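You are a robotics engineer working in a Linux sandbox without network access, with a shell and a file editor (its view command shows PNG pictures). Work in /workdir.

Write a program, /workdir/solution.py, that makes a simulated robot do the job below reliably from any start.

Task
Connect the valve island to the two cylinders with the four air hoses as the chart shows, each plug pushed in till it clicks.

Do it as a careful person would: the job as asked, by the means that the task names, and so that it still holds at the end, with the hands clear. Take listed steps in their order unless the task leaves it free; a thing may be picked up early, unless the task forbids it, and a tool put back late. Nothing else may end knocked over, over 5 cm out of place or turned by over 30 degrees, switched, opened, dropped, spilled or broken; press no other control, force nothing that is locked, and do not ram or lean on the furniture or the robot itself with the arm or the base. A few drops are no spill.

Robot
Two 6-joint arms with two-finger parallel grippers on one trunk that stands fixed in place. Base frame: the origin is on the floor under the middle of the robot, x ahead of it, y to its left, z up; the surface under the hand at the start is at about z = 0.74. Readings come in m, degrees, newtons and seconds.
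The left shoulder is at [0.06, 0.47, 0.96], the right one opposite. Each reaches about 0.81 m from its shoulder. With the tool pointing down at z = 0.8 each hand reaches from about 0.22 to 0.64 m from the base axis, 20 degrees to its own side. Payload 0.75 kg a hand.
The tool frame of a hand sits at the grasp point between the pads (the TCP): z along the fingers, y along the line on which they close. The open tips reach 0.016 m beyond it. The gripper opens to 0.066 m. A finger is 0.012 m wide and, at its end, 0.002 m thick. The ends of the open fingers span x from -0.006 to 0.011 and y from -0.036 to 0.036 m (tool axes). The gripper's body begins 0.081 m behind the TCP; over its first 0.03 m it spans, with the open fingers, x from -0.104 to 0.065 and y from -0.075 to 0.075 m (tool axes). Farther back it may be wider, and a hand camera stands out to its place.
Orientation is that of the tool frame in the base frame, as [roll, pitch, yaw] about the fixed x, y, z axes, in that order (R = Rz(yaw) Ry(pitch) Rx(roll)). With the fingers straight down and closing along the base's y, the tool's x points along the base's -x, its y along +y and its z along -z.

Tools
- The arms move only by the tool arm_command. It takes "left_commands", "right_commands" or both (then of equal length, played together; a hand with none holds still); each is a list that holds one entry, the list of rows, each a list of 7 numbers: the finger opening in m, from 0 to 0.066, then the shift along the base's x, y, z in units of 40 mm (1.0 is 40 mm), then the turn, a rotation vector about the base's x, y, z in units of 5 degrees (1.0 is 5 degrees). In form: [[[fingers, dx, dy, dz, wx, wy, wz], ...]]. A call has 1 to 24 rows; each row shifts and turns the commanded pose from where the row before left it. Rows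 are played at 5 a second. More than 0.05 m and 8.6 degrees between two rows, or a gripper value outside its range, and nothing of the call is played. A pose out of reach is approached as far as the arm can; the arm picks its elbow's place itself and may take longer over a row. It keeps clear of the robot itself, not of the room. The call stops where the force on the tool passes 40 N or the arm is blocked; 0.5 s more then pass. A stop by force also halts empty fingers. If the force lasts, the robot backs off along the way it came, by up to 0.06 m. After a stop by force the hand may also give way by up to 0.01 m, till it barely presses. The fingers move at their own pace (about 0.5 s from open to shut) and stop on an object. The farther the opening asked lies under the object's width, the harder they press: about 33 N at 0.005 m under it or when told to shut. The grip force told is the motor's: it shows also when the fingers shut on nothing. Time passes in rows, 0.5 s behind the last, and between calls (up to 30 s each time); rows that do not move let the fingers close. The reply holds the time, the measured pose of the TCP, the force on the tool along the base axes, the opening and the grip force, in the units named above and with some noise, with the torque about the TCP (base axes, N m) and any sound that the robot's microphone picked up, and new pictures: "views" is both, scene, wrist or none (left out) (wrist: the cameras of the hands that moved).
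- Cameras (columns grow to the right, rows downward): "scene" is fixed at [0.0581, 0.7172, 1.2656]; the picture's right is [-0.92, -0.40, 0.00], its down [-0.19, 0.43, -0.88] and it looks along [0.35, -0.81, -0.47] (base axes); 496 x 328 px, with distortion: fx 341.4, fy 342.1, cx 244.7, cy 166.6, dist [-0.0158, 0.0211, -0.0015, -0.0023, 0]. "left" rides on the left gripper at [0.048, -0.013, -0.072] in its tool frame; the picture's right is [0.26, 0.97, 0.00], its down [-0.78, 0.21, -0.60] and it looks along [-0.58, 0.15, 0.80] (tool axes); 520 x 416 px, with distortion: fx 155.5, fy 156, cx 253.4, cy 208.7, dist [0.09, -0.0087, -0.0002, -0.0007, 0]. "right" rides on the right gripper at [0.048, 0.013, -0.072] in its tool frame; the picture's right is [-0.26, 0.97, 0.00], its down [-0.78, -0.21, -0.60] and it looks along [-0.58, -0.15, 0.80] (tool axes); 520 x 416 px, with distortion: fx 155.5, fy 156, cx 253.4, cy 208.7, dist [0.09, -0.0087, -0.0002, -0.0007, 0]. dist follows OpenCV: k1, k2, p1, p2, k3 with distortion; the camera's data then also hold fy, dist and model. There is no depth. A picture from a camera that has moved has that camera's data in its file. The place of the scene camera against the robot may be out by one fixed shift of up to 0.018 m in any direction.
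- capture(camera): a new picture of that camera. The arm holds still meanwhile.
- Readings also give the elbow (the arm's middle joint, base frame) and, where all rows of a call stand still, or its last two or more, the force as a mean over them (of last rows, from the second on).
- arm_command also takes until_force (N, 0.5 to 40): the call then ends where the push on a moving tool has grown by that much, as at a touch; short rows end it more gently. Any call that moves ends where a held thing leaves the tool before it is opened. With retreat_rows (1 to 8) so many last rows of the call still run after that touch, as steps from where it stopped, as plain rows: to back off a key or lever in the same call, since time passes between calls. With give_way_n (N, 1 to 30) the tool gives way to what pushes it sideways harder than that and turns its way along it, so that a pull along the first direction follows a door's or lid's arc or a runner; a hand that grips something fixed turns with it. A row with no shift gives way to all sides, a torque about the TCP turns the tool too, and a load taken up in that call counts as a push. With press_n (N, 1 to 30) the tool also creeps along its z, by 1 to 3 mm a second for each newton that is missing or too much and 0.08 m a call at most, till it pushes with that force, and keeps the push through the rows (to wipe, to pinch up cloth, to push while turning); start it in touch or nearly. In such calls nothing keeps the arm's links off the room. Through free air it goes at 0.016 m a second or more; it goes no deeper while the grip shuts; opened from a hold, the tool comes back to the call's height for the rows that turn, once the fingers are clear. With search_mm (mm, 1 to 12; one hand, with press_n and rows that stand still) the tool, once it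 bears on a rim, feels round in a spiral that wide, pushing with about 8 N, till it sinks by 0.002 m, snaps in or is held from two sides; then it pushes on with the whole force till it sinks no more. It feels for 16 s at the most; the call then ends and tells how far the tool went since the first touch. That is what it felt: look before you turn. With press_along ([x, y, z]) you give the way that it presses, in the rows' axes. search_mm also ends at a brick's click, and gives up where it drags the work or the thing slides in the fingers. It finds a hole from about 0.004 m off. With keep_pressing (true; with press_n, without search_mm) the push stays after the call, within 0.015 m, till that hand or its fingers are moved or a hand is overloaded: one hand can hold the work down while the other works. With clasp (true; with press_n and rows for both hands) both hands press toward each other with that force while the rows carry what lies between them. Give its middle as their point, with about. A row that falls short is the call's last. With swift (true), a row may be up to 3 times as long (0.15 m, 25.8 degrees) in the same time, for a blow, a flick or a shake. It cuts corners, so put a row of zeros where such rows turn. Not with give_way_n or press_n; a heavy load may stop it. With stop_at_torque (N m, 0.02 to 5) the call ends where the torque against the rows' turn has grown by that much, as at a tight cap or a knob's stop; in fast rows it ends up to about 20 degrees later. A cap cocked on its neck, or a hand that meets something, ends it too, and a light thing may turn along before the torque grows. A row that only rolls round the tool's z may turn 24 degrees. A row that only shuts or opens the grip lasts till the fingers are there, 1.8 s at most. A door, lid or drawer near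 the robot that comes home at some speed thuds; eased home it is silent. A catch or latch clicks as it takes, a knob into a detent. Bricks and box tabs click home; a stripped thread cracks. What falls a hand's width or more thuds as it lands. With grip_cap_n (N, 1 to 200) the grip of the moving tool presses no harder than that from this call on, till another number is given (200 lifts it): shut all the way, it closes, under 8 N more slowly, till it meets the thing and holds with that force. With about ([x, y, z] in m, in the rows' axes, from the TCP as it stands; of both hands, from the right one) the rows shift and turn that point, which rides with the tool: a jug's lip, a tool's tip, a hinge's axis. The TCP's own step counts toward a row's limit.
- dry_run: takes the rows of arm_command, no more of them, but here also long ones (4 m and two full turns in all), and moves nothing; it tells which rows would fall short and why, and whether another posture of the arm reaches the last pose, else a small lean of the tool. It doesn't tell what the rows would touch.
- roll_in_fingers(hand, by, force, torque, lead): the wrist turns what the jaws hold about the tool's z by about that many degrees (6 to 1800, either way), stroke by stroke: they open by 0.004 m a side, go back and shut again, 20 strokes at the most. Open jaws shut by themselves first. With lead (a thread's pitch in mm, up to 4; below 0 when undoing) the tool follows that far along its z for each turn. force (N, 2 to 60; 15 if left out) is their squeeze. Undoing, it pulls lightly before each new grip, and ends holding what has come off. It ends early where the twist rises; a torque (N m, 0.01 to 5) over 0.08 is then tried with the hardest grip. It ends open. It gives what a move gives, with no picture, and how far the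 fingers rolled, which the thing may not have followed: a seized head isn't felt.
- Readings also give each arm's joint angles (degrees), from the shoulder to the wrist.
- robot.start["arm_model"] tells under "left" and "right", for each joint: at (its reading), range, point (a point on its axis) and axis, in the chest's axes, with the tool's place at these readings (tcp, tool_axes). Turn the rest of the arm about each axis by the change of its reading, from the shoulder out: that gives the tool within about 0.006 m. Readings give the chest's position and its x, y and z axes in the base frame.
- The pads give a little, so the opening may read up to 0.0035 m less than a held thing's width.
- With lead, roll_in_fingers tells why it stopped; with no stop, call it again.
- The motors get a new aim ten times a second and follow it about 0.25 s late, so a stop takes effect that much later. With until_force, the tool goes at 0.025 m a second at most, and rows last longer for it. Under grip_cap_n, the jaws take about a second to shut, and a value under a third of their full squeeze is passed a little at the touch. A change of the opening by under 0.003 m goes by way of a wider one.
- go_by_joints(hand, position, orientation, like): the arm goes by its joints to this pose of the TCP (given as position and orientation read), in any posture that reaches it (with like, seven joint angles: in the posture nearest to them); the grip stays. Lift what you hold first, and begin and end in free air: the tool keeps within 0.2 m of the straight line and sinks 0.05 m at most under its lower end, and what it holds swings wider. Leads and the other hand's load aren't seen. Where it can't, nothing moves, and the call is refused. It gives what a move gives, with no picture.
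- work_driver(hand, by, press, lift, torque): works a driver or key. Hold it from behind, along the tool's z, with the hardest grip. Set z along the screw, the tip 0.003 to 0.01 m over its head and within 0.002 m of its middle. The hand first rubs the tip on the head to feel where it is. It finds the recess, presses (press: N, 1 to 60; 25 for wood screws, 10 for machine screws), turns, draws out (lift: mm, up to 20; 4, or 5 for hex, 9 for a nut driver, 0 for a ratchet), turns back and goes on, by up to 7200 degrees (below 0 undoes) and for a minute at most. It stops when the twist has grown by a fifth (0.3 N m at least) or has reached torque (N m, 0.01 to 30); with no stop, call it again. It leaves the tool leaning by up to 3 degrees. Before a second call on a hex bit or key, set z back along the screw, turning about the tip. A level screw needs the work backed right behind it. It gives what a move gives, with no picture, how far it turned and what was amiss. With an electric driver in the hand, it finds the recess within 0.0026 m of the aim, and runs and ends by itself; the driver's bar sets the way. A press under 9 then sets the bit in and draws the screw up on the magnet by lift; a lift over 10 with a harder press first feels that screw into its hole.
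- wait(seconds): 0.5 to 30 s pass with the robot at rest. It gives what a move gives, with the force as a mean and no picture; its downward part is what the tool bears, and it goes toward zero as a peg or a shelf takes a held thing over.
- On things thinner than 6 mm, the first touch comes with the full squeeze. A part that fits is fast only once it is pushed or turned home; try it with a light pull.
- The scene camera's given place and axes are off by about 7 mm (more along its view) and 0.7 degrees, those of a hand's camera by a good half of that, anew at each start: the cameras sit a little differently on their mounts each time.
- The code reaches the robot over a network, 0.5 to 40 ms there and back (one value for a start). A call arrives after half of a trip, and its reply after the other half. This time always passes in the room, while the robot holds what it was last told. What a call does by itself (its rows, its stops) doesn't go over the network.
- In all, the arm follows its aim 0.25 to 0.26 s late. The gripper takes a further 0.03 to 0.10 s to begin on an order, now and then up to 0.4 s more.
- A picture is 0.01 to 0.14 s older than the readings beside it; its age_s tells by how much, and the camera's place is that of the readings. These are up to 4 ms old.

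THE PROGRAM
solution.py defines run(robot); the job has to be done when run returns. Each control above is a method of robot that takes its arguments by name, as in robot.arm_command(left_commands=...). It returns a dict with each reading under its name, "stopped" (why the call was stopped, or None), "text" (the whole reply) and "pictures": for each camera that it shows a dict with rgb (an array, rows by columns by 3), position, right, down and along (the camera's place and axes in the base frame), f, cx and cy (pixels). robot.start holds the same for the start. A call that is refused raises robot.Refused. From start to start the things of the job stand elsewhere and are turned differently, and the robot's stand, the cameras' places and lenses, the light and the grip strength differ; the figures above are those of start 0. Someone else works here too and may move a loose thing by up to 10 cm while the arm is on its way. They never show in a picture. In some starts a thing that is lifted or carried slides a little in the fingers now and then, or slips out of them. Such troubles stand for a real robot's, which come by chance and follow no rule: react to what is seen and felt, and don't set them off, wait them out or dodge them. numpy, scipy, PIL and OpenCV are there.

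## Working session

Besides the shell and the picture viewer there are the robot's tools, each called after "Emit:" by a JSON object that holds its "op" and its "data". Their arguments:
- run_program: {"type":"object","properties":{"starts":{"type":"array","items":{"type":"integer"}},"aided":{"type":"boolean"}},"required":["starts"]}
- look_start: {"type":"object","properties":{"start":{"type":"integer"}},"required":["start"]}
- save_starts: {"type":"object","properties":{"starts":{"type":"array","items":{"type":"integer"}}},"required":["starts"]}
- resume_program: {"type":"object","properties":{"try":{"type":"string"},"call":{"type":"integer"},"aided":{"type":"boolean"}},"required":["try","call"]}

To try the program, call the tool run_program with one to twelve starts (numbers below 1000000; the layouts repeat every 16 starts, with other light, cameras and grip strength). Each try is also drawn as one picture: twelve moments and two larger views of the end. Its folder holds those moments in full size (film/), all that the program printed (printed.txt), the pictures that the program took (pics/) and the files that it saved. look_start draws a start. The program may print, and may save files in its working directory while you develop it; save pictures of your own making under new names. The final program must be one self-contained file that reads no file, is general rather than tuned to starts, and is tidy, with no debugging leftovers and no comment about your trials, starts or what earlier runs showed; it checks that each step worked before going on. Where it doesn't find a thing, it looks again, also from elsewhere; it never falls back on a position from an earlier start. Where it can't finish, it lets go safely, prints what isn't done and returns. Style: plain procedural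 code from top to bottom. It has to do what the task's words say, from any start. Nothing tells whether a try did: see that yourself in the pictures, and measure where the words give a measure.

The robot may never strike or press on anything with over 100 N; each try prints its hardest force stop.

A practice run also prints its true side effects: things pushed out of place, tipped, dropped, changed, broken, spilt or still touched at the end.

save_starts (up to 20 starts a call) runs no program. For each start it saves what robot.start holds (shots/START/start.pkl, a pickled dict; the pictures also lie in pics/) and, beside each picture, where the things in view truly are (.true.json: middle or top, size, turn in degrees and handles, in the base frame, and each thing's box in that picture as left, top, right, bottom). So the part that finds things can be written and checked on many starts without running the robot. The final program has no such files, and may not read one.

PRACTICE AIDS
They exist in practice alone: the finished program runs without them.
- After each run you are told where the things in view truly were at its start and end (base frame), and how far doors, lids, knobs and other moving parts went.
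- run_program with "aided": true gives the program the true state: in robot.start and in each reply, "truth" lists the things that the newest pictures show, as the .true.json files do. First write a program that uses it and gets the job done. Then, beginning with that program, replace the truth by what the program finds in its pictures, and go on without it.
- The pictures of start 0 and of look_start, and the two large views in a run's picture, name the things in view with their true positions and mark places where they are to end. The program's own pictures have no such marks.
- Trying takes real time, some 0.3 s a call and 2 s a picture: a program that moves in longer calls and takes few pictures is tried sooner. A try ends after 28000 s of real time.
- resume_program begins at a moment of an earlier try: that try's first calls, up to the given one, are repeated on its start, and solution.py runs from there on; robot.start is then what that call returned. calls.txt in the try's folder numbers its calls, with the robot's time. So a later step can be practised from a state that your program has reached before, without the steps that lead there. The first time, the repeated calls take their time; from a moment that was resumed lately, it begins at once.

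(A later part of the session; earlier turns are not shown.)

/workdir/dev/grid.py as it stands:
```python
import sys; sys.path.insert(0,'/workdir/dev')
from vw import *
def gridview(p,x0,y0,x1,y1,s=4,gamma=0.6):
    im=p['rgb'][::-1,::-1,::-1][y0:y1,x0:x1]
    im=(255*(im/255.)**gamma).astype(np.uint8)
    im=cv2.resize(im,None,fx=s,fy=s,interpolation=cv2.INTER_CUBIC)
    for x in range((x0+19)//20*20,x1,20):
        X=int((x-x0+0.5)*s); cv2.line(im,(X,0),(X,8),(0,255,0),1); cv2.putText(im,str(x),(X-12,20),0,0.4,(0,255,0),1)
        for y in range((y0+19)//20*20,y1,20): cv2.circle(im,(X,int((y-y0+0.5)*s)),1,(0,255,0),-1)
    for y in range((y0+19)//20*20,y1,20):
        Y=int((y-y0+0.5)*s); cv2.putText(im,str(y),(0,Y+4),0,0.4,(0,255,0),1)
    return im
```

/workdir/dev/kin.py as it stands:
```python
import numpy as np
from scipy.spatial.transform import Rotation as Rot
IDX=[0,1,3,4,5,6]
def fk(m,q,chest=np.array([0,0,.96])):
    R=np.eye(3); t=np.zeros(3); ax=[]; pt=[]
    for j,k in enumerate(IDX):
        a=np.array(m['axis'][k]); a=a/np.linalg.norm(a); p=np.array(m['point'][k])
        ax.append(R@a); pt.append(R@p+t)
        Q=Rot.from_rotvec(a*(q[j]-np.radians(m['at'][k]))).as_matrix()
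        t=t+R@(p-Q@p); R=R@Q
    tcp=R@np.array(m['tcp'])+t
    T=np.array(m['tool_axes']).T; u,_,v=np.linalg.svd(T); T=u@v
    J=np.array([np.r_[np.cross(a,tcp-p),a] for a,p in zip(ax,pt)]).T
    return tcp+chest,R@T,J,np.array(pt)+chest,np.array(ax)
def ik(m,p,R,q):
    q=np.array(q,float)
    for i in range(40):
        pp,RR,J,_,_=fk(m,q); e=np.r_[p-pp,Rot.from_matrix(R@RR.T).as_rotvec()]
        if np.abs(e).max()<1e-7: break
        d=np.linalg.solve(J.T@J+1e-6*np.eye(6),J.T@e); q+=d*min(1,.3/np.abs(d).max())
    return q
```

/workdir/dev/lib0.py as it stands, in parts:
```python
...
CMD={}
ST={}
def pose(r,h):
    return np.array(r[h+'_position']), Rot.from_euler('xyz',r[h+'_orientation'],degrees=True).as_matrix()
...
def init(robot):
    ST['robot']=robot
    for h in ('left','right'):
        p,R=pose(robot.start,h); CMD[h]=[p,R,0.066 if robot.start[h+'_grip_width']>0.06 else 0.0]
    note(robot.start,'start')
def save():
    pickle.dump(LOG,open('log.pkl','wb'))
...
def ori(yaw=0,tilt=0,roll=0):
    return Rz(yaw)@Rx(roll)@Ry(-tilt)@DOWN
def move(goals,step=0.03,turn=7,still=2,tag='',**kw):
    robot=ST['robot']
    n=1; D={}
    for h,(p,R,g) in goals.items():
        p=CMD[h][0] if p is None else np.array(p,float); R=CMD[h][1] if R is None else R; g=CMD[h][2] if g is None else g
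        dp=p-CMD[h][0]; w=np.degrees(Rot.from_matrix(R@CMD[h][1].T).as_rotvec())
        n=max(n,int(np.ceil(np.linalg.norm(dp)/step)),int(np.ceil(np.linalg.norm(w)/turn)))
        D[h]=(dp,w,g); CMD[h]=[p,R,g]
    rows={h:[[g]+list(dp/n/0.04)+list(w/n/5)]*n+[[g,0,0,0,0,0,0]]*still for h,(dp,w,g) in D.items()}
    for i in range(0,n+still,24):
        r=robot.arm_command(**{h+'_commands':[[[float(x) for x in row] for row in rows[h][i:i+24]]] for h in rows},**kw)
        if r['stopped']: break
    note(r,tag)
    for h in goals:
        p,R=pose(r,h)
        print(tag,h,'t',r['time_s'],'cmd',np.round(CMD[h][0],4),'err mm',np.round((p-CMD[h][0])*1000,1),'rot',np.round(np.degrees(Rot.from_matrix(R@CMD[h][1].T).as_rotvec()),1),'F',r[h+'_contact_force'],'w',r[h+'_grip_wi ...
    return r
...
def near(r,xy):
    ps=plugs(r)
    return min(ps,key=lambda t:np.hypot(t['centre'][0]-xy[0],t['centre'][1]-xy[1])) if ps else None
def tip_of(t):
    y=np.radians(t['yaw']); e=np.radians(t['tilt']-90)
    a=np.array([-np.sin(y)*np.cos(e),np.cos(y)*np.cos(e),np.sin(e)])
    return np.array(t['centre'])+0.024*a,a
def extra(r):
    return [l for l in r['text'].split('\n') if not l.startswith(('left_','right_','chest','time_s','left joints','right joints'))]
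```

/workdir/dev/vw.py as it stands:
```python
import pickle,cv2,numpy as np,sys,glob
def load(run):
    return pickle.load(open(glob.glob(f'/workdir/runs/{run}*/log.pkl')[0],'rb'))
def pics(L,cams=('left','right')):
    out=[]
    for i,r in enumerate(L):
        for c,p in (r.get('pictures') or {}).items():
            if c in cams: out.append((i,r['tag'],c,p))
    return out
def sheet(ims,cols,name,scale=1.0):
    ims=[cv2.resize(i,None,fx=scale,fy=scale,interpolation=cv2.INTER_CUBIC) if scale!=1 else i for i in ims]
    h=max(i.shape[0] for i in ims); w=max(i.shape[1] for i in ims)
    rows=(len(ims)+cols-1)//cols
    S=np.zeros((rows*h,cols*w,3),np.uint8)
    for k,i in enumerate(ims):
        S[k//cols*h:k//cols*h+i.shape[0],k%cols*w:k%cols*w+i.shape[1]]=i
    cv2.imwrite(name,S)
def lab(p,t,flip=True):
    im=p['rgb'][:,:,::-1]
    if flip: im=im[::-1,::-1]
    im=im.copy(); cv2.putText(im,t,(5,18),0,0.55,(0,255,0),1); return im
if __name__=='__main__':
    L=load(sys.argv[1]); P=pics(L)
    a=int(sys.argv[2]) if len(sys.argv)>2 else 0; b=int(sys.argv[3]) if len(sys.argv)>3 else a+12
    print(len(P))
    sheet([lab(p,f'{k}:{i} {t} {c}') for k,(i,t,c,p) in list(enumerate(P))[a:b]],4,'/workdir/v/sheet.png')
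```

Emit:
{"op": "run_program", "data": {"starts": [0,5]}}

```text
start 0: the program ran to its end; ended at 39 s after 50 calls; force stops 0; side effects: none; picture: runs/007_start0/film.png
truly, at the start (base frame, m): blue hose middle [0.417, -0.058, 0.744]; hose plug middle [0.418, 0.232, 0.748], turned 0.0 degrees; hose plug middle [0.417, -0.348, 0.748], turned 180.0 degrees; yellow hose middle [0.346, 0.045, 0.748]; hose plug middle [0.324, 0.318, 0.748], turned 20.0 degrees; hose plug middle [0.222, -0.194, 0.748], turned 133.0 degrees; blue hose middle [0.355, -0.09, 0.746]; hose plug middle [0.286, 0.19, 0.748], turned 21.0 degrees; hose plug middle [0.37, -0.377, 0.748], turned 171.0 degrees; yellow hose middle [0.301, -0.003, 0.744]; hose plug middle [0.384, 0.274, 0.748], turned -14.0 degrees; hose plug middle [0.26, -0.285, 0.748], turned -177.0 degrees; air line chart middle [0.726, 0.056, 0.898], turned -97.0 degrees
truly, at the end (base frame, m): blue hose middle [0.417, -0.058, 0.744]; hose plug middle [0.418, 0.232, 0.748], turned 0.0 degrees; hose plug middle [0.417, -0.348, 0.748], turned 180.0 degrees; yellow hose middle [0.346, 0.045, 0.748]; hose plug middle [0.324, 0.318, 0.748], turned 20.0 degrees; blue hose middle [0.355, -0.09, 0.746]; hose plug middle [0.286, 0.19, 0.748], turned 21.0 degrees; hose plug middle [0.37, -0.377, 0.748], turned 171.0 degrees; yellow hose middle [0.301, -0.003, 0.744]; hose plug middle [0.384, 0.274, 0.748], turned -14.0 degrees; air line chart middle [0.726, 0.056, 0.898], turned -97.0 degrees
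0, -22.1, 45.3, 65.7] 
s0.00 right t 33.6 cmd [ 0.41 -0.3   0.83] err mm [-6.9 -3.3 -5. ] rot [-0.8  1.5  0. ] F [0.4, -0.6, -4.2] w 0.0155 q [31.2, 13.3, 0.0, 125.0, -21.9, 27.8, 49.2] 
s2.00 left t 34.3 cmd [0.3852 0.114  0.8028] err mm [0.1 1.1 5.8] rot [ 0.3 -0.  -0.5] F [1.6, -2.2, 2.9] w 0.0155 q [53.1, 31.6, 0.0, 96.5, -20.1, 43.4, 66.7] 
s2.00 right t 34.3 cmd [ 0.3894 -0.2912  0.8087] err mm [ 1.1 -1.1  7.8] rot [-0.2 -0.   0.2] F [1.1, 1.1, 2.5] w 0.0155 q [32.9, 13.9, 0.0, 126.0, -19.7, 26.6, 50.3] 
s-2.00 left t 35.2 cmd [0.4339 0.1286 0.8584] err mm [ -4.2   6.  -12.9] rot [1.5 1.7 0.2] F [0.3, -0.3, -4.3] w 0.0155 q [49.0, 29.4, 0.0, 92.9, -23.6, 47.2, 63.1] 
s-2.00 right t 35.2 cmd [ 0.4295 -0.3109  0.8526] err mm [-7.1 -2.6 -6. ] rot [-0.5  1.6  0.2] F [0.1, -0.4, -4.7] w 0.0155 q [29.1, 11.4, 0.0, 123.0, -23.3, 29.7, 46.5] 
s2.00 left t 36.2 cmd [0.3852 0.114  0.8028] err mm [0.6 1.3 5.5] rot [ 0.5 -0.2 -0.4] F [1.1, -2.0, 3.3] w 0.0155 q [53.1, 31.7, 0.0, 96.4, -20.4, 43.5, 67.0] 
s2.00 right t 36.2 cmd [ 0.3894 -0.2912  0.8087] err mm [0.7 0.2 7.1] rot [-0.2 -0.2  0.3] F [0.5, 1.0, 2.5] w 0.0155 q [33.2, 14.1, 0.0, 126.0, -20.3, 26.4, 51.1] 
s-2.00 left t 37.2 cmd [0.4339 0.1286 0.8584] err mm [ -4.6   6.2 -12.6] rot [1.4 1.6 0. ] F [0.9, 0.3, -4.7] w 0.0155 q [49.0, 29.3, 0.0, 93.2, -23.6, 46.9, 63.0] 
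s-2.00 right t 37.2 cmd [ 0.4295 -0.3109  0.8526] err mm [-6.5 -2.4 -6.5] rot [-0.6  1.6  0.3] F [0.9, -0.9, -4.2] w 0.0155 q [29.1, 11.5, 0.0, 122.9, -23.5, 29.7, 46.4] 
s0.00 left t 38.0 cmd [0.41 0.12 0.83] err mm [-0.6 -0.1  6.9] rot [ 0.2  0.1 -0.2] F [1.5, -0.6, 3.0] w 0.0155 q [51.3, 29.6, 0.0, 94.2, -21.9, 45.7, 64.9] 
s0.00 right t 38.0 cmd [ 0.41 -0.3   0.83] err mm [-0.2 -0.   7.2] rot [-0.1 -0.   0.5] F [1.1, 1.9, 3.0] w 0.0155 q [31.1, 12.0, 0.0, 124.1, -21.8, 28.3, 48.4] 
s0.00 left t 38.7 cmd [0.41 0.12 0.83] err mm [-1.3  0.3  6.2] rot [ 0.3  0.1 -0.2] F [0.2, -1.0, 2.4] w 0.0155 q [51.3, 29.6, 0.0, 94.3, -21.9, 45.6, 64.9] 
s0.00 right t 38.7 cmd [ 0.41 -0.3   0.83] err mm [-0.6  0.2  6.9] rot [-0.   0.1  0.4] F [1.2, 1.6, 3.2] w 0.0155 q [31.1, 12.0, 0.0, 124.1, -21.5, 28.3, 48.3] 
s0.00 left t 39.4 cmd [0.41 0.12 0.83] err mm [-1.4  0.4  6. ] rot [ 0.3  0.1 -0.2] F [0.6, -1.7, 3.1] w 0.0155 q [51.3, 29.6, 0.0, 94.3, -21.9, 45.6, 64.9] 
s0.00 right t 39.4 cmd [ 0.41 -0.3   0.83] err mm [-1.   0.1  6.7] rot [-0.   0.1  0.4] F [-0.4, 1.3, 3.1] w 0.0155 q [31.1, 12.0, 0.0, 124.1, -21.5, 28.3, 48.3] 
real 0.6831362247467041

start 5: the program ran to its end; ended at 41 s after 50 calls; force stops 0; side effects: none; picture: runs/007_start5/film.png
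truly, at the start (base frame, m): blue hose middle [0.442, -0.026, 0.745]; hose plug middle [0.447, 0.263, 0.748], turned -6.0 degrees; hose plug middle [0.451, -0.316, 0.748], turned 180.0 degrees; yellow hose middle [0.458, 0.052, 0.744]; hose plug middle [0.472, 0.337, 0.748], turned 9.0 degrees; hose plug middle [0.371, -0.221, 0.748], turned 156.0 degrees; blue hose middle [0.351, 0.04, 0.744]; hose plug middle [0.352, 0.33, 0.748], turned 0.0 degrees; hose plug middle [0.349, -0.25, 0.748], turned 179.0 degrees; yellow hose middle [0.315, 0.118, 0.744]; hose plug middle [0.3, 0.407, 0.748], turned 3.0 degrees; hose plug middle [0.33, -0.172, 0.748], turned -177.0 degrees
truly, at the end (base frame, m): blue hose middle [0.442, -0.026, 0.745]; hose plug middle [0.447, 0.263, 0.748], turned -6.0 degrees; hose plug middle [0.451, -0.316, 0.748], turned 180.0 degrees; yellow hose middle [0.458, 0.052, 0.744]; hose plug middle [0.472, 0.337, 0.748], turned 9.0 degrees; hose plug middle [0.371, -0.221, 0.748], turned 156.0 degrees; blue hose middle [0.351, 0.04, 0.744]; hose plug middle [0.352, 0.33, 0.748], turned 0.0 degrees; hose plug middle [0.349, -0.25, 0.748], turned 179.0 degrees; yellow hose middle [0.315, 0.118, 0.744]; hose plug middle [0.3, 0.407, 0.748], turned 3.0 degrees; hose plug middle [0.33, -0.172, 0.748], turned -177.0 degrees; air line chart middle [0.755, -0.04, 0.898], turned -86.0 degrees
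.6, 65.6] 
s0.00 right t 35.4 cmd [ 0.41 -0.3   0.83] err mm [-8.2 -2.9 -4.3] rot [-0.7  1.7  0.2] F [-0.7, -0.7, -5.2] w 0.0159 q [31.2, 13.1, 0.0, 125.0, -21.2, 28.0, 48.4] 
s2.00 left t 36.1 cmd [0.3852 0.114  0.8028] err mm [-1.8  2.1  3.1] rot [ 0.5 -0.  -0. ] F [0.2, -0.1, 2.7] w 0.0159 q [53.3, 31.7, 0.0, 96.8, -20.5, 43.3, 67.7] 
s2.00 right t 36.1 cmd [ 0.3894 -0.2912  0.8087] err mm [ 1.4 -1.1  8.2] rot [-0.1 -0.1  0.8] F [0.9, 1.0, 4.4] w 0.0159 q [32.8, 13.9, 0.0, 126.0, -19.5, 26.4, 49.6] 
s-2.00 left t 37.0 cmd [0.4339 0.1286 0.8584] err mm [ -4.9   6.6 -14.7] rot [1.5 1.6 0.4] F [1.3, -0.8, -5.7] w 0.0159 q [49.1, 29.5, 0.0, 93.3, -24.0, 46.9, 63.7] 
s-2.00 right t 37.0 cmd [ 0.4295 -0.3109  0.8526] err mm [-7.7 -3.8 -5.8] rot [-0.6  1.9  0.3] F [0.6, -0.6, -5.5] w 0.0159 q [28.9, 11.3, 0.0, 123.0, -22.9, 30.0, 45.8] 
s2.00 left t 37.9 cmd [0.3852 0.114  0.8028] err mm [-1.   3.   4.8] rot [ 0.5 -0.  -0.1] F [0.9, -0.9, 2.6] w 0.0159 q [53.2, 31.5, 0.0, 96.9, -20.4, 43.4, 67.4] 
s2.00 right t 37.9 cmd [ 0.3894 -0.2912  0.8087] err mm [ 1.3 -0.3  9.5] rot [-0.3 -0.   0.5] F [2.0, 0.8, 3.5] w 0.0159 q [33.0, 13.8, 0.0, 125.8, -19.6, 27.0, 50.0] 
s-2.00 left t 38.9 cmd [0.4339 0.1286 0.8584] err mm [ -4.8   6.5 -13.5] rot [1.4 1.7 0.2] F [1.0, -1.2, -4.7] w 0.0159 q [49.0, 29.4, 0.0, 93.1, -23.6, 47.0, 63.2] 
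s-2.00 right t 38.9 cmd [ 0.4295 -0.3109  0.8526] err mm [-5.8 -1.8 -3.1] rot [-0.7  2.1  0.4] F [0.4, -0.5, -5.8] w 0.0159 q [29.0, 11.3, 0.0, 122.1, -22.3, 31.0, 45.0] 
s0.00 left t 39.6 cmd [0.41 0.12 0.83] err mm [-1.   3.   3.3] rot [ 0.5 -0.2 -0.2] F [0.6, -1.3, 3.2] w 0.0159 q [51.2, 29.6, 0.0, 95.0, -22.7, 45.0, 65.6] 
s0.00 right t 39.6 cmd [ 0.41 -0.3   0.83] err mm [ 1.  -0.4 11.3] rot [-0.2 -0.1  0.6] F [0.5, 1.1, 3.0] w 0.0159 q [31.0, 11.5, 0.0, 123.8, -21.4, 29.0, 47.7] 
s0.00 left t 40.3 cmd [0.41 0.12 0.83] err mm [-1.8  2.6  2.6] rot [ 0.3 -0.1 -0.1] F [-0.5, -0.4, 3.1] w 0.0159 q [51.2, 29.7, 0.0, 95.1, -22.4, 44.8, 65.6] 
s0.00 right t 40.3 cmd [ 0.41 -0.3   0.83] err mm [ 0.6 -0.6 10.5] rot [-0.2 -0.   0.5] F [1.4, 0.8, 3.4] w 0.0159 q [31.0, 11.6, 0.0, 123.8, -21.4, 29.0, 47.8] 
s0.00 left t 41.1 cmd [0.41 0.12 0.83] err mm [-1.9  2.7  2.4] rot [ 0.3 -0.  -0.1] F [-0.2, -0.6, 2.7] w 0.0159 q [51.2, 29.7, 0.0, 95.1, -22.4, 44.8, 65.6] 
s0.00 right t 41.1 cmd [ 0.41 -0.3   0.83] err mm [ 0.5 -0.6 10.4] rot [-0.2 -0.   0.5] F [0.4, 0.4, 4.1] w 0.0159 q [31.0, 11.6, 0.0, 123.8, -21.4, 29.0, 47.8] 
real 0.6051080226898193
```

```bash
cd /workdir; ls runs; cat > dev/hyst.py <<'EOF'
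import sys; sys.path.insert(0,'/workdir/dev')
from vw import *; from kin import *
np.set_printoptions(suppress=True,linewidth=220,precision=2,formatter={'float':lambda x:'%5.2f'%x})
L=load(sys.argv[1]); M=L[0]['arm_model']
for h in sys.argv[2:]:
  qp=None
  for r in L[1:]:
    q0=np.radians(np.array(r[h+'_joint angles'])[IDX]); p=np.array(r[h+'_position']); R=Rot.from_euler('xyz',r[h+'_orientation'],degrees=True).as_matrix()
    pp,RR,J,_,_=fk(M[h],q0)
    q=ik(M[h],p,R,q0); qc=ik(M[h],*r['cmd'][h][:2],q0)
    F=np.r_[r.get(h+'_mean force',r[h+'_contact_force']),r[h+'_moment']]
    print(r['tag'][:6].ljust(6),r['time_s'],'dq',np.degrees(q-(q if qp is None else qp)),'lag',np.degrees(qc-q),'tau',-J.T@F); qp=q
EOF
python3 dev/hyst.py 007 left
```

```text
002_start9
003_start0
004_start0
005_start0
006_start0
007_start0
007_start5
go     2.7 dq [ 0.00  0.00  0.00  0.00  0.00  0.00] lag [ 0.10  0.58  0.03 -0.59 -0.72  1.05] tau [ 0.04  1.05  0.90  0.08  0.06 -0.04]
s0.00  3.5 dq [ 0.03  0.04 -0.03 -0.07  0.09  0.08] lag [ 0.07  0.53  0.06 -0.52 -0.81  0.97] tau [-0.02  1.33  1.28  0.11  0.24 -0.05]
s0.25  4.2 dq [ 0.07  0.26  0.02  0.01 -0.19  0.13] lag [ 0.25  0.53  0.29 -0.29 -0.87  1.09] tau [ 0.10  1.12  0.89  0.21  0.01  0.03]
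s0.50  4.9 dq [ 0.31  0.12  0.43  0.48 -0.36  0.48] lag [ 0.19  0.66  0.11 -0.51 -0.75  0.86] tau [-0.33  1.26  0.73  0.03 -0.00 -0.00]
s0.75  5.6 dq [ 0.31  0.23  0.37 -0.02 -0.38  0.46] lag [ 0.13  0.68 -0.01 -0.24 -0.62  0.66] tau [ 0.33  1.81  1.22  0.20  0.01 -0.05]
s1.00  6.3 dq [ 0.32  0.47 -0.01  0.08  0.16  0.27] lag [ 0.06  0.45  0.25 -0.07 -1.03  0.64] tau [-0.28  1.53  1.63  0.20  0.48  0.04]
s1.25  7.0 dq [ 0.06  0.26  0.09  0.69 -0.14  0.03] lag [ 0.25  0.44  0.41 -0.51 -1.14  0.86] tau [-0.25  0.98  0.82  0.12  0.14  0.07]
s1.50  7.8 dq [ 0.45  0.11  0.39 -0.05 -0.42  0.49] lag [ 0.05  0.58  0.27 -0.21 -0.97  0.61] tau [ 0.10  1.48  1.33  0.14  0.23 -0.02]
s1.75  8.5 dq [ 0.25  0.16  0.40  0.04 -0.41  0.53] lag [ 0.05  0.67  0.12 -0.00 -0.81  0.33] tau [-0.19  1.92  1.41  0.07  0.17 -0.04]
s2.00  9.2 dq [ 0.15  0.35 -0.01  0.58  0.07 -0.09] lag [ 0.15  0.58  0.37 -0.33 -1.13  0.67] tau [ 0.42  1.27  0.75  0.27  0.09  0.04]
s1.75  9.9 dq [ 0.02  0.01  0.05 -0.21 -0.02 -0.19] lag [-0.13  0.31  0.07 -0.37 -0.87  0.62] tau [ 0.11  0.32 -0.03 -0.05  0.01 -0.05]
s1.50  10.6 dq [-0.35  0.03  0.04 -0.07 -0.00 -0.36] lag [-0.03  0.03 -0.21 -0.55 -0.61  0.73] tau [ 0.03  0.18  0.09 -0.09 -0.00 -0.08]
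s1.25  11.6 dq [-0.09 -0.04 -0.03 -0.58  0.52  0.03] lag [-0.19 -0.18 -0.43 -0.22 -0.89  0.45] tau [ 0.27 -0.89 -0.85  0.03 -0.32  0.04]
s1.00  12.3 dq [-0.28  0.02 -0.30 -0.18  0.19 -0.21] lag [-0.15 -0.45 -0.38 -0.30 -0.83  0.41] tau [ 0.46 -0.65 -0.31  0.00 -0.18 -0.06]
s0.75  13.0 dq [-0.30  0.02 -0.19 -0.06  0.10 -0.38] lag [-0.10 -0.71 -0.43 -0.48 -0.68  0.54] tau [-0.05 -1.96 -1.77 -0.25 -0.35  0.00]
s0.50  13.7 dq [-0.22 -0.04 -0.42 -0.16  0.44 -0.30] lag [-0.13 -0.92 -0.26 -0.57 -0.87  0.59] tau [-0.30 -1.91 -1.31 -0.32 -0.02 -0.03]
s0.25  14.4 dq [-0.30 -0.06 -0.44 -0.01  0.48 -0.49] lag [-0.09 -1.12 -0.08 -0.81 -1.11  0.83] tau [ 0.11 -1.72 -0.83 -0.15  0.00 -0.04]
s0.00  15.2 dq [-0.33 -0.26  0.04 -0.34 -0.12 -0.02] lag [-0.01 -1.11 -0.36 -0.72 -0.74  0.61] tau [ 0.22 -1.95 -0.52 -0.12  0.39 -0.04]
s-0.25 15.9 dq [-0.07 -0.33 -0.10 -0.61  0.10 -0.40] lag [-0.19 -1.03 -0.51 -0.36 -0.58  0.76] tau [-0.20 -1.04 -0.38 -0.19  0.09 -0.04]
s-0.50 16.6 dq [-0.42 -0.28 -0.20  0.10  0.31 -0.50] lag [-0.02 -1.00 -0.56 -0.72 -0.64  1.01] tau [-0.06 -2.39 -1.62 -0.23 -0.12  0.01]
s-0.75 17.4 dq [-0.17 -0.14 -0.38 -0.20  0.36 -0.25] lag [-0.10 -1.11 -0.43 -0.76 -0.75  1.01] tau [-0.32 -2.43 -1.12 -0.28  0.22  0.02]
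s-1.00 18.1 dq [-0.10 -0.15 -0.15 -0.57  0.11 -0.05] lag [-0.24 -1.21 -0.53 -0.44 -0.61  0.81] tau [ 0.21 -2.37 -1.27 -0.26  0.08 -0.08]
s-1.25 18.8 dq [-0.46 -0.28 -0.36  0.05  0.39 -0.54] lag [-0.04 -1.18 -0.41 -0.74 -0.75  1.10] tau [ 0.03 -2.58 -1.19 -0.14  0.23  0.03]
s-1.50 19.6 dq [-0.08 -0.29 -0.29 -0.55  0.30  0.07] lag [-0.21 -1.14 -0.37 -0.44 -0.79  0.78] tau [ 0.39 -2.22 -1.27 -0.17  0.04 -0.02]
s-1.75 20.3 dq [-0.41 -0.23 -0.32  0.01  0.32 -0.45] lag [-0.05 -1.15 -0.30 -0.70 -0.86  0.98] tau [-0.46 -2.27 -0.95 -0.37  0.35 -0.04]
s-2.00 21.0 dq [-0.12 -0.12 -0.29 -0.52  0.22 -0.04] lag [-0.18 -1.28 -0.26 -0.43 -0.83  0.77] tau [ 0.03 -1.97 -0.69 -0.21  0.35 -0.04]
s-1.75 21.7 dq [ 0.02 -0.11  0.11  0.09 -0.32  0.14] lag [ 0.05 -0.92 -0.12 -0.27 -0.76  0.88] tau [-0.66 -0.84  1.14 -0.02  0.92  0.01]
s-1.50 22.5 dq [ 0.30  0.08 -0.03 -0.01 -0.24  0.58] lag [ 0.00 -0.75  0.16 -0.01 -0.77  0.55] tau [-0.18 -0.37  1.16  0.10  0.89  0.02]
s-1.25 23.2 dq [ 0.15 -0.03  0.11  0.39 -0.01  0.07] lag [ 0.11 -0.47  0.30 -0.16 -1.01  0.73] tau [-0.55  0.19  1.97  0.13  1.09  0.02]
s-1.00 24.0 dq [ 0.24 -0.04  0.33  0.17 -0.44  0.37] lag [ 0.12 -0.18  0.22 -0.08 -0.82  0.61] tau [-0.29  0.42  1.66  0.25  0.80  0.06]
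s-0.75 24.7 dq [ 0.40  0.06  0.12  0.21  0.13  0.37] lag [-0.03  0.00  0.35 -0.04 -1.20  0.48] tau [-0.07  0.75  1.50  0.26  0.55  0.05]
s-0.50 25.4 dq [ 0.21 -0.05  0.35  0.17 -0.46  0.35] lag [ 0.00  0.30  0.25  0.04 -0.99  0.38] tau [-0.23  1.51  1.70  0.19  0.47  0.00]
s-0.25 26.1 dq [ 0.11  0.18  0.07  0.62 -0.12  0.11] lag [ 0.14  0.37  0.43 -0.33 -1.12  0.52] tau [-0.17  1.42  1.01  0.17  0.09  0.05]
s0.00  26.8 dq [ 0.42  0.18  0.38 -0.01 -0.33  0.46] lag [-0.03  0.44  0.30 -0.06 -1.03  0.31] tau [-0.09  1.60  1.45  0.14  0.24 -0.04]
s0.25  27.6 dq [ 0.02  0.28 -0.00  0.57 -0.10  0.07] lag [ 0.20  0.41  0.56 -0.38 -1.18  0.49] tau [ 0.43  1.68  1.48  0.33  0.21 -0.01]
s0.50  28.3 dq [ 0.43  0.13  0.71 -0.21 -0.70  0.49] lag [ 0.02  0.53  0.10  0.07 -0.73  0.25] tau [-0.12  1.31  1.09  0.07  0.15 -0.03]
s0.75  29.1 dq [ 0.21  0.50  0.03  0.66  0.10 -0.04] lag [ 0.06  0.27  0.31 -0.34 -1.08  0.54] tau [ 0.91  0.58 -0.38  0.28 -0.43  0.04]
s1.00  30.0 dq [ 0.38  0.11  0.22 -0.17 -0.22  0.47] lag [-0.08  0.41  0.35  0.08 -1.11  0.32] tau [ 0.17  0.87  0.53  0.16 -0.05  0.05]
s1.25  30.7 dq [ 0.04  0.21  0.18  0.85 -0.21  0.00] lag [ 0.14  0.45  0.41 -0.52 -1.15  0.57] tau [-0.00  1.38  1.17  0.23  0.16  0.06]
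s1.50  31.4 dq [ 0.41  0.04  0.65 -0.15 -0.54  0.48] lag [-0.03  0.66  0.02 -0.12 -0.86  0.34] tau [ 0.40  1.26  0.99  0.16  0.06 -0.06]
s1.75  32.2 dq [ 0.21  0.33  0.10  0.04 -0.21  0.47] lag [ 0.01  0.58  0.16  0.09 -0.90  0.12] tau [ 0.10  1.18  1.17  0.18  0.19  0.01]
s2.00  32.9 dq [ 0.04  0.38  0.10  0.68 -0.05 -0.25] lag [ 0.23  0.45  0.31 -0.34 -1.10  0.62] tau [ 0.22  0.70  0.17  0.07  0.05 -0.00]
s0.00  33.6 dq [-1.64 -0.48 -1.12 -2.21  1.61 -1.30] lag [-0.14 -1.07 -0.57 -0.13 -0.71 -0.08] tau [-0.18 -2.64 -1.42 -0.39  0.12 -0.07]
s2.00  34.3 dq [ 1.81  0.19  1.43  2.07 -1.91  1.00] lag [ 0.06  0.75  0.01 -0.19 -0.80  0.92] tau [-0.14  1.59  1.60  0.25  0.37  0.06]
s-2.00 35.2 dq [-4.13 -2.15 -3.53 -3.58  3.77 -3.66] lag [ 0.19 -1.10 -0.47 -0.61 -0.57  0.58] tau [-0.02 -1.91 -0.96 -0.27  0.14 -0.06]
s2.00  36.2 dq [ 4.19  2.26  3.46  3.18 -3.68  4.01] lag [ 0.00  0.64  0.08  0.21 -0.89  0.57] tau [-0.22  1.76  1.58  0.20  0.34  0.02]
s-2.00 37.2 dq [-4.17 -2.43 -3.18 -3.26  3.43 -4.01] lag [ 0.17 -0.92 -0.74 -0.53 -0.32  0.57] tau [ 0.34 -2.07 -1.05 -0.15  0.14 -0.02]
s0.00  38.0 dq [ 2.24  0.36  0.94  1.91 -1.21  1.76] lag [-0.06  0.72  0.32 -0.44 -1.11  0.81] tau [ 0.34  1.46  1.18  0.36  0.10  0.06]
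s0.00  38.7 dq [ 0.07 -0.00  0.16 -0.13 -0.04  0.20] lag [-0.13  0.72  0.16 -0.31 -1.07  0.62] tau [-0.02  1.48  1.38  0.14  0.25 -0.04]
s0.00  39.4 dq [ 0.00 -0.00  0.05 -0.02 -0.04  0.03] lag [-0.13  0.72  0.11 -0.30 -1.03  0.59] tau [-0.09  1.34  1.23  0.16  0.21 -0.01]
```

```bash
cd /workdir; cat > dev/fine.py <<'EOF'
BAND=np.radians([0.08,0.84,0.33,0.15,0.12,0.05])
FS={}
def qnow(h):
    r=ST['r']; return ik(ST['M'][h],*pose(r,h),np.radians(np.array(r[h+'_joint angles'])[IDX]))
def qcmd(h):
    return ik(ST['M'][h],CMD[h][0],CMD[h][1],qnow(h))
def fine(h,p,R,tag='fine',extra_q=0,learn=True,**kw):
    m=ST['M'][h]; q=qnow(h); qc=qcmd(h); lag=qc-q
    c=FS.setdefault(h,lag.copy())
    c[:]=np.clip(c,lag-BAND*1.2,lag+BAND*1.2) if learn else c
    qd=ik(m,p,R,q); d=qd-q
    s=np.where(np.abs(d)>np.radians(0.04),np.sign(d),0)
    new=np.where(s!=0,qd+c+s*BAND,qc)+extra_q
    pc,Rc,_,_,_=fk(m,new)
    r=move({h:(pc,Rc,None)},tag=tag,**kw)
    q2=qnow(h); lag=new-q2; dq=q2-q
    if learn:
        mv=np.abs(dq)>np.radians(0.12)
        c[mv]+=np.where(np.abs(dq)>np.radians(1),1,0.6)[mv]*(lag-np.sign(dq)*BAND-c)[mv]
    pp,RR=pose(r,h)
    print('   want',np.degrees(d).round(2),'got',np.degrees(dq).round(2),'miss',np.round((pp-p)*1000,1))
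    return r
EOF
sed -i "s/^        print(tag,h,'t'/        if not ST.get('quiet'): print(tag,h,'t'/" dev/lib0.py
cat > dev/e3.py <<'EOF'
def run(robot):
    init(robot); ST['quiet']=1
    ST['M']=MODEL
    h='left'
    try:
        CMD[h]=[np.array([0.43,0.175,0.785]),ori(0,0),0.0]
        port=np.array([0.465,0.180,0.790])
        R=ori(0,6)
        r=fine(h,pose(ST['r'],h)[0]+[0,0,0.01],R,tag='level',views='wrist')
        for i in range(6):
            t=near(r,pose(r,h)[0]); tip,a=tip_of(t); e=port-[0.004,0,0]-tip
            print('tip',np.round(tip,4),t['yaw'],t['tilt'],'e',np.round(e*1000,1))
            if np.abs(e[1:]).max()<0.0008 and abs(e[0])<0.002: break
            r=fine(h,pose(r,h)[0]+e,R,views='wrist',still=0)
        p0=pose(r,h)[0]
        for i in range(12):
            r=fine(h,p0+[0.002*(i+1),0,0],R,step=0.002,tag='push',views='wrist',learn=i<2)
            t=near(r,pose(r,h)[0]); tip,a=tip_of(t)
            print('tip',np.round((tip-port)*1000,1),t['yaw'],t['tilt'],r.get(h+'_mean force'),extra(r))
            if np.linalg.norm(r[h+'_contact_force'])>30: break
    finally:
        save()
EOF
python3 -c "
import pickle
print('MODEL='+repr(pickle.load(open('shots/0/start.pkl','rb'))['arm_model']))" > dev/model0.py
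cat dev/lib0.py dev/kin.py dev/model0.py dev/fine.py dev/e3.py > solution.py
```

```text
(no output)
```

Emit:
{"op": "resume_program", "data": {"try": "runs/004_start0", "call": 14, "aided": true}}

```text
start 0: the program ran to its end; ended at 47 s after 14 calls; force stops 0; side effects: yellow hose a is still touched; yellow hose b is still touched; picture: runs/008_start0/film.png
truly, at the start (base frame, m): blue hose middle [0.417, -0.058, 0.744]; hose plug middle [0.418, 0.232, 0.748], turned 0.0 degrees; hose plug middle [0.417, -0.348, 0.748], turned 180.0 degrees; yellow hose middle [0.346, 0.045, 0.748]; hose plug middle [0.324, 0.318, 0.748], turned 20.0 degrees; hose plug middle [0.222, -0.194, 0.748], turned 133.0 degrees; blue hose middle [0.355, -0.09, 0.746]; hose plug middle [0.286, 0.19, 0.748], turned 21.0 degrees; hose plug middle [0.37, -0.377, 0.748], turned 171.0 degrees; yellow hose middle [0.301, -0.003, 0.744]; hose plug middle [0.384, 0.274, 0.748], turned -14.0 degrees; hose plug middle [0.26, -0.285, 0.748], turned -177.0 degrees; air line chart middle [0.726, 0.056, 0.898], turned -97.0 degrees
truly, at the end (base frame, m): blue hose middle [0.417, -0.058, 0.744]; hose plug middle [0.418, 0.232, 0.748], turned 0.0 degrees; hose plug middle [0.417, -0.348, 0.748], turned 180.0 degrees; yellow hose middle [0.252, 0.045, 0.754]; hose plug middle [0.447, 0.18, 0.788], turned -90.0 degrees; hose plug middle [0.24, -0.208, 0.748], turned -159.0 degrees; blue hose middle [0.354, -0.09, 0.746]; hose plug middle [0.285, 0.19, 0.748], turned 19.0 degrees; hose plug middle [0.37, -0.377, 0.748], turned 171.0 degrees; yellow hose middle [0.3, -0.008, 0.753]; hose plug middle [0.383, 0.268, 0.748], turned -19.0 degrees; hose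 plug middle [0.261, -0.288, 0.786], turned -174.0 degrees; air line chart middle [0.726, 0.056, 0.898], turned -97.0 degrees
   want [ 1.58 -3.85  5.35 -5.1  -6.73  5.55] got [ 1.59 -3.11  4.74 -4.83 -6.38  5.28] miss [ 0.  -0.9 -3.6]
tip [0.448 0.183 0.776] -90.0 90 e [13. -3. 14.]
   want [-0.68 -0.06 -3.21  0.05  2.71 -0.82] got [-0.57 -0.09 -2.75 -0.04  2.47 -0.23] miss [-2.   0.7 -1.7]
tip [0.459  0.1814 0.788 ] -89.0 90 e [ 2.  -1.4  2. ]
   want [-0.04  0.07 -0.59  0.09  0.35 -0.53] got [-0.09  0.1  -0.65  0.2   0.3  -0.76] miss [ 0.4 -0.2  0. ]
tip [0.461  0.179  0.7904] -90.0 91 e [ 0.   1.  -0.4]
   want [-0.06 -0.01  0.12 -0.11 -0.04  0.12] got [-0.17  0.01  0.09 -0.19 -0.11  0.06] miss [1.  0.6 0. ]
tip [0.463  0.18   0.7894] -90.0 91 e [-2.   0.   0.6]
   want [-0.18  0.28 -0.54  0.13  0.32 -0.28] got [-0.16  0.39 -0.6   0.03  0.34 -0.3 ] miss [ 0.1  0.  -0.6]
tip [-0.   0.  -0.6] -90.0 91 [-6.57, 5.43, 0.94] []
   want [-0.18  0.13 -0.39  0.12  0.19 -0.17] got [-0.04  0.21 -0.45  0.02  0.37 -0.17] miss [-0.9 -0.4 -0.4]
tip [ 1.   0.  -0.6] -90.0 91 [-7.41, 5.58, 0.58] []
   want [-0.29  0.17 -0.41  0.13  0.02 -0.19] got [-0.13  0.24 -0.34  0.39  0.1  -0.38] miss [-2. -1. -1.]
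tip [ 2. -1. -1.] -90.0 90 [-5.29, 3.44, 1.0] []
   want [-0.32  0.17 -0.54 -0.22  0.13  0.  ] got [-0.09  0.34 -0.47 -0.2   0.26  0.23] miss [-2.3 -0.7 -1.8]
tip [ 3.  0. -2.] -90.0 90 [-8.88, 6.19, 0.81] []
   want [-0.38  0.08 -0.54  0.    0.08 -0.41] got [-0.02  0.11 -0.22 -0.    0.25 -0.02] miss [-4.  -0.7 -1.8]
tip [ 3.  0. -2.] -90.0 90 [-7.47, 4.48, 1.43] []
   want [-0.51  0.22 -0.8   0.04  0.05 -0.57] got [-0.1   0.1  -0.19  0.02  0.08 -0.22] miss [-5.  -0.5 -1.8]
tip [ 4.  0. -2.] -90.0 90 [-12.06, 8.11, 2.47] []
   want [-0.57  0.37 -1.09  0.04  0.19 -0.54] got [-0.02  0.17 -0.33 -0.01  0.31  0.08] miss [-6.4 -0.7 -1.8]
tip [ 5.  0. -2.] -90.0 90 [-13.28, 8.79, 3.41] []
   want [-0.7   0.45 -1.23  0.08  0.1  -0.79] got [-0.16  0.29 -0.54  0.04  0.36 -0.51] miss [-6.5 -0.5 -1.9]
tip [ 7.  0. -2.] -90.0 90 [-16.07, 11.04, 4.25] []
   want [-0.68  0.41 -1.18  0.06 -0.04 -0.47] got [ 0.01  0.2  -0.43 -0.01  0.64 -0.1 ] miss [-8.5 -0.4 -1.8]
tip [ 7.  0. -2.] -90.0 90 [-20.27, 13.98, 7.44] []
   want [-0.84  0.47 -1.24  0.11 -0.46 -0.55] got [-0.01  0.19 -0.39  0.07  0.55 -0.07] miss [-10.5  -0.4  -1.8]
tip [ 6.   0.  -2.4] -90.0 89 [-23.55, 15.87, 9.27] []
```

```bash
cd /workdir; head -c 1800 runs/008_start0/printed.txt; python3 -c "
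import sys; sys.path.insert(0,'dev')
from grid import *
L=load('008'); P=pics(L); n=len(P)
cv2.imwrite('v/b.png',np.hstack([gridview(P[k][3],220,140,320,280,4) for k in (n-12,n-10,n-8,n-5,n-1)]))
"
```

```text
   want [ 1.58 -3.85  5.35 -5.1  -6.73  5.55] got [ 1.59 -3.11  4.74 -4.83 -6.38  5.28] miss [ 0.  -0.9 -3.6]
tip [0.448 0.183 0.776] -90.0 90 e [13. -3. 14.]
   want [-0.68 -0.06 -3.21  0.05  2.71 -0.82] got [-0.57 -0.09 -2.75 -0.04  2.47 -0.23] miss [-2.   0.7 -1.7]
tip [0.459  0.1814 0.788 ] -89.0 90 e [ 2.  -1.4  2. ]
   want [-0.04  0.07 -0.59  0.09  0.35 -0.53] got [-0.09  0.1  -0.65  0.2   0.3  -0.76] miss [ 0.4 -0.2  0. ]
tip [0.461  0.179  0.7904] -90.0 91 e [ 0.   1.  -0.4]
   want [-0.06 -0.01  0.12 -0.11 -0.04  0.12] got [-0.17  0.01  0.09 -0.19 -0.11  0.06] miss [1.  0.6 0. ]
tip [0.463  0.18   0.7894] -90.0 91 e [-2.   0.   0.6]
   want [-0.18  0.28 -0.54  0.13  0.32 -0.28] got [-0.16  0.39 -0.6   0.03  0.34 -0.3 ] miss [ 0.1  0.  -0.6]
tip [-0.   0.  -0.6] -90.0 91 [-6.57, 5.43, 0.94] []
   want [-0.18  0.13 -0.39  0.12  0.19 -0.17] got [-0.04  0.21 -0.45  0.02  0.37 -0.17] miss [-0.9 -0.4 -0.4]
tip [ 1.   0.  -0.6] -90.0 91 [-7.41, 5.58, 0.58] []
   want [-0.29  0.17 -0.41  0.13  0.02 -0.19] got [-0.13  0.24 -0.34  0.39  0.1  -0.38] miss [-2. -1. -1.]
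tip [ 2. -1. -1.] -90.0 90 [-5.29, 3.44, 1.0] []
   want [-0.32  0.17 -0.54 -0.22  0.13  0.  ] got [-0.09  0.34 -0.47 -0.2   0.26  0.23] miss [-2.3 -0.7 -1.8]
tip [ 3.  0. -2.] -90.0 90 [-8.88, 6.19, 0.81] []
   want [-0.38  0.08 -0.54  0.    0.08 -0.41] got [-0.02  0.11 -0.22 -0.    0.25 -0.02] miss [-4.  -0.7 -1.8]
tip [ 3.  0. -2.] -90.0 90 [-7.47, 4.48, 1.43] []
   want [-0.51  0.22 -0.8   0.04  0.05 -0.57] got [-0.1   0.1  -0.19  0.02  0.08 -0.22] miss [-5.  -0.5 -1.8]
tip [ 4.  0. -2.] -90.0 90 [-12.06, 8.11, 2.47] []
   want [-0.57  0.37 -1.09  0.04  0.19 -0.54] got [-0.02  0.17 -0.33 -0.01  0.31  0.08] miss [-6.4 -0.7 -1.8]
tip [ 5.  0. -2.] -90.0 90 [-13.28, 8.79, 3.41] []
   want [-0.7   0.45 -1.2
```

View /workdir/v/b.png

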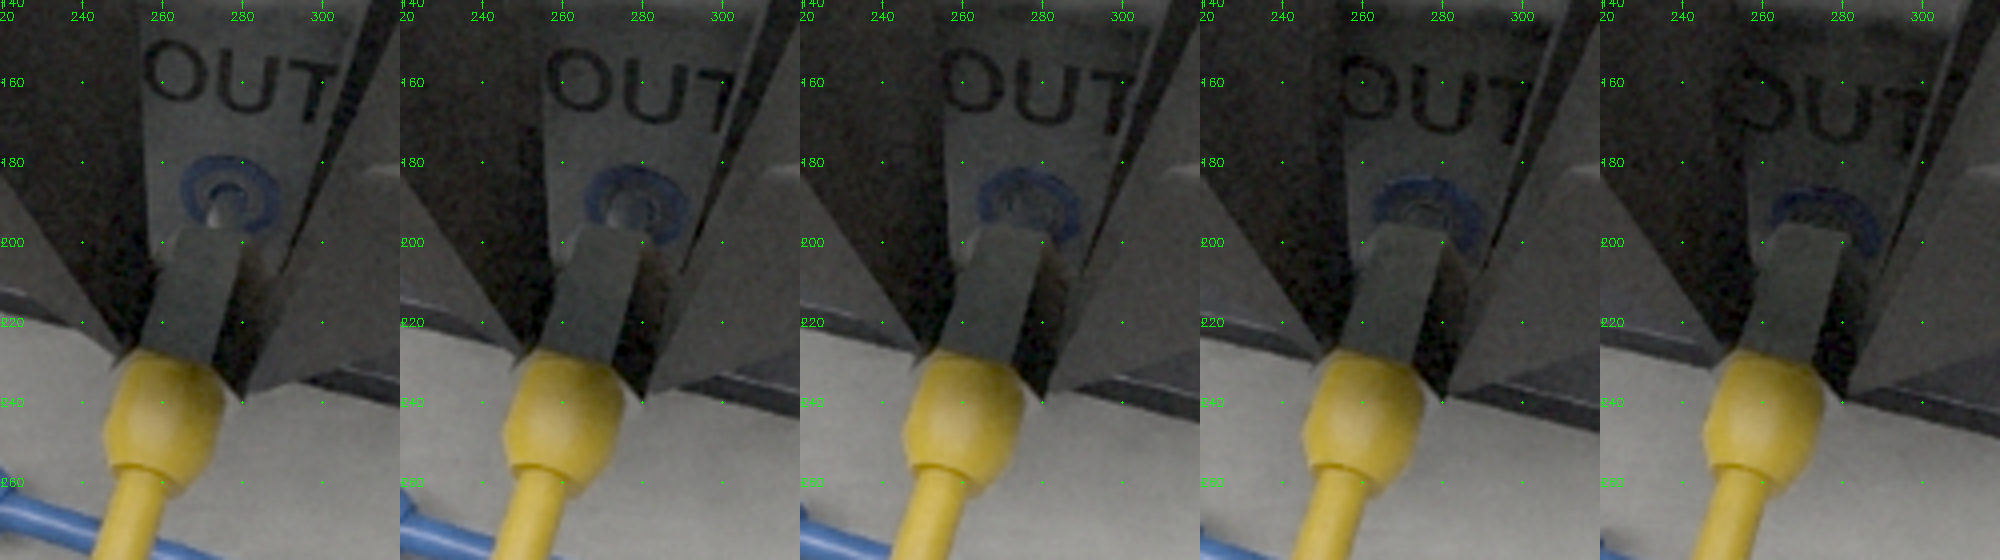

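```bash
cd /workdir; cat > dev/e3.py <<'EOF'
def run(robot):
    init(robot); ST['quiet']=1
    ST['M']=MODEL
    h='right'
    try:
        CMD[h]=[np.array([0.42,-0.175,0.785]),ori(0,20),0.0]
        port=np.array([0.465,-0.180,0.788])
        R=ori(-2,20)
        r=fine(h,pose(ST['r'],h)[0]+[0,0,0.01],R,tag='level',views='wrist')
        for i in range(6):
            t=near(r,pose(r,h)[0]); tip,a=tip_of(t); e=port-[0.004,0,0]-tip
            print('tip',np.round(tip,4),t['yaw'],t['tilt'],'e',np.round(e*1000,1))
            if np.abs(e[1:]).max()<0.0008 and abs(e[0])<0.002: break
            r=fine(h,pose(r,h)[0]+e,R,views='wrist',still=0)
        p0=pose(r,h)[0]
        for i in range(16):
            r=fine(h,p0+[0.002*(i+1),0,0],R,step=0.002,tag='push',views='wrist',learn=i<2)
            t=near(r,pose(r,h)[0]); tip,a=tip_of(t)
            print('tip',np.round((tip-port)*1000,1),t['yaw'],t['tilt'],r.get(h+'_mean force'),extra(r))
            if np.linalg.norm(r[h+'_contact_force'])>32: break
    finally:
        save()
EOF
cat dev/lib0.py dev/kin.py dev/model0.py dev/fine.py dev/e3.py > solution.py
```

```text
(no output)
```

Emit:
{"op": "resume_program", "data": {"try": "runs/004_start0", "call": 16, "aided": true}}

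```text
start 0: the program ran to its end; ended at 66 s after 23 calls; force stops 0; side effects: yellow hose a is still touched; yellow hose b is still touched; picture: runs/009_start0/film.png
truly, at the start (base frame, m): blue hose middle [0.417, -0.058, 0.744]; hose plug middle [0.418, 0.232, 0.748], turned 0.0 degrees; hose plug middle [0.417, -0.348, 0.748], turned 180.0 degrees; yellow hose middle [0.346, 0.045, 0.748]; hose plug middle [0.324, 0.318, 0.748], turned 20.0 degrees; hose plug middle [0.222, -0.194, 0.748], turned 133.0 degrees; blue hose middle [0.355, -0.09, 0.746]; hose plug middle [0.286, 0.19, 0.748], turned 21.0 degrees; hose plug middle [0.37, -0.377, 0.748], turned 171.0 degrees; yellow hose middle [0.301, -0.003, 0.744]; hose plug middle [0.384, 0.274, 0.748], turned -14.0 degrees; hose plug middle [0.26, -0.285, 0.748], turned -177.0 degrees; air line chart middle [0.726, 0.056, 0.898], turned -97.0 degrees
truly, at the end (base frame, m): blue hose middle [0.417, -0.058, 0.744]; hose plug middle [0.418, 0.232, 0.748], turned 0.0 degrees; hose plug middle [0.417, -0.348, 0.748], turned 180.0 degrees; yellow hose middle [0.238, 0.047, 0.75]; hose plug middle [0.424, 0.182, 0.77], turned -90.0 degrees; hose plug middle [0.24, -0.208, 0.748], turned -161.0 degrees; blue hose middle [0.353, -0.09, 0.746]; hose plug middle [0.285, 0.189, 0.748], turned 18.0 degrees; yellow hose middle [0.325, -0.015, 0.749]; hose plug middle [0.377, 0.247, 0.748], turned -17.0 degrees; hose plug middle [0.45, -0.18, 0.784], turned -91.0 degrees; air line chart middle [0.726, 0.056, 0.898], turned -97.0 degrees
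1 [-5.13, -5.21, 1.27] []
   want [-0.28 -0.09 -0.21 -0.11 -0.07 -0.33] got [-0.2   0.04 -0.35 -0.02  0.07 -0.43] miss [-0.3  0.6 -0.5]
tip [1.  1.  1.4] -90.0 91 [-0.79, 0.79, -5.94] []
   want [-0.26  0.07 -0.24  0.07 -0.03 -0.25] got [-0.39  0.14 -0.03  0.23 -0.42 -0.34] miss [-0.2 -0.6 -1.4]
tip [3.  0.  0.4] -90.0 91 [-5.47, -4.08, 2.31] []
   want [-0.05  0.14 -0.6  -0.    0.51 -0.25] got [ 0.03  0.18 -0.37  0.05  0.47 -0.15] miss [-1.7 -0.4 -1.4]
tip [3.  0.  0.4] -90.0 91 [-8.11, -5.6, 2.66] []
   want [-0.27  0.17 -0.63  0.11  0.16 -0.45] got [ 0.02  0.15 -0.26 -0.05  0.22  0.13] miss [-3.1 -0.1 -1.5]
tip [4.  0.  0.4] -90.0 91 [-9.37, -6.8, 3.76] []
   want [-0.47  0.23 -0.77  0.31  0.05 -0.92] got [-0.12  0.22 -0.38  0.35  0.29 -0.43] miss [-4.1 -0.1 -1.9]
tip [ 5.   0.  -0.6] -90.0 91 [-11.64, -8.22, 5.05] []
   want [-0.53  0.22 -0.78  0.12 -0.12 -0.82] got [-0.17  0.27 -0.51  0.13  0.23 -0.42] miss [-3.8  0.  -1.9]
tip [ 7.   0.  -0.2] -90.0 92 [-10.69, -7.65, 3.49] []
   want [-0.53  0.16 -0.67  0.15 -0.23 -0.74] got [-0.09  0.14 -0.33  0.37  0.3  -0.25] miss [-5.1  0.1 -1.9]
tip [ 8.   0.  -0.2] -90.0 92 [-12.99, -8.37, 5.38] []
   want [-0.61  0.23 -0.74 -0.07 -0.41 -0.83] got [-0.08  0.26 -0.25  0.11  0.07 -0.25] miss [-6.3  0.1 -3. ]
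tip [8.  0.  0.3] -90.0 93 [-13.93, -8.57, 5.82] []
   want [-0.71  0.18 -0.9  -0.02 -0.35 -0.91] got [-0.02  0.23 -0.3   0.05  0.25 -0.17] miss [-7.7  0.2 -3.7]
tip [8.9 0.  0.1] -90.0 95 [-17.45, -10.41, 6.7] []
   want [-0.86  0.15 -1.    0.09 -0.47 -1.08] got [-0.09  0.16 -0.27  0.52  0.22 -0.53] miss [-9.5  0.4 -4.2]
tip [8.9 0.  0.5] -90.0 96 [-18.58, -11.76, 7.16] []
   want [-0.95  0.21 -1.15 -0.27 -0.56 -0.89] got [-0.04  0.1  -0.12  0.31  0.11 -0.3 ] miss [-11.6   0.5  -4.7]
tip [ 8.8  0.  -0.1] -90.0 97 [-19.43, -11.78, 7.41] []
   want [-1.08  0.32 -1.44 -0.43 -0.54 -0.92] got [-0.04  0.29 -0.39  0.18  0.35 -0.2 ] miss [-13.    0.6  -5.6]
tip [ 8.8 -0.4  0.3] -91.0 98 [-22.5, -12.69, 9.03] []
   want [-1.21  0.25 -1.47 -0.46 -0.75 -1.05] got [-0.05  0.26 -0.32  0.25  0.23 -0.26] miss [-14.5   0.8  -6.5]
tip [ 8.6 -0.4  0.2] -91.0 100 [-24.54, -14.42, 10.84] []
   want [-1.33  0.21 -1.56 -0.55 -0.85 -1.11] got [-0.03  0.13 -0.26  0.27  0.29 -0.28] miss [-16.3   0.9  -6.7]
tip [ 8.6 -0.4  0.2] -91.0 100 [-25.94, -14.96, 10.57] []
   want [-1.46  0.3  -1.73 -0.67 -1.01 -1.16] got [-0.19  0.26 -0.39  0.24  0.11 -0.4 ] miss [-16.6   0.8  -7.3]
tip [ 8.6 -0.4  0.2] -91.0 100 [-26.15, -15.49, 10.36] []
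```

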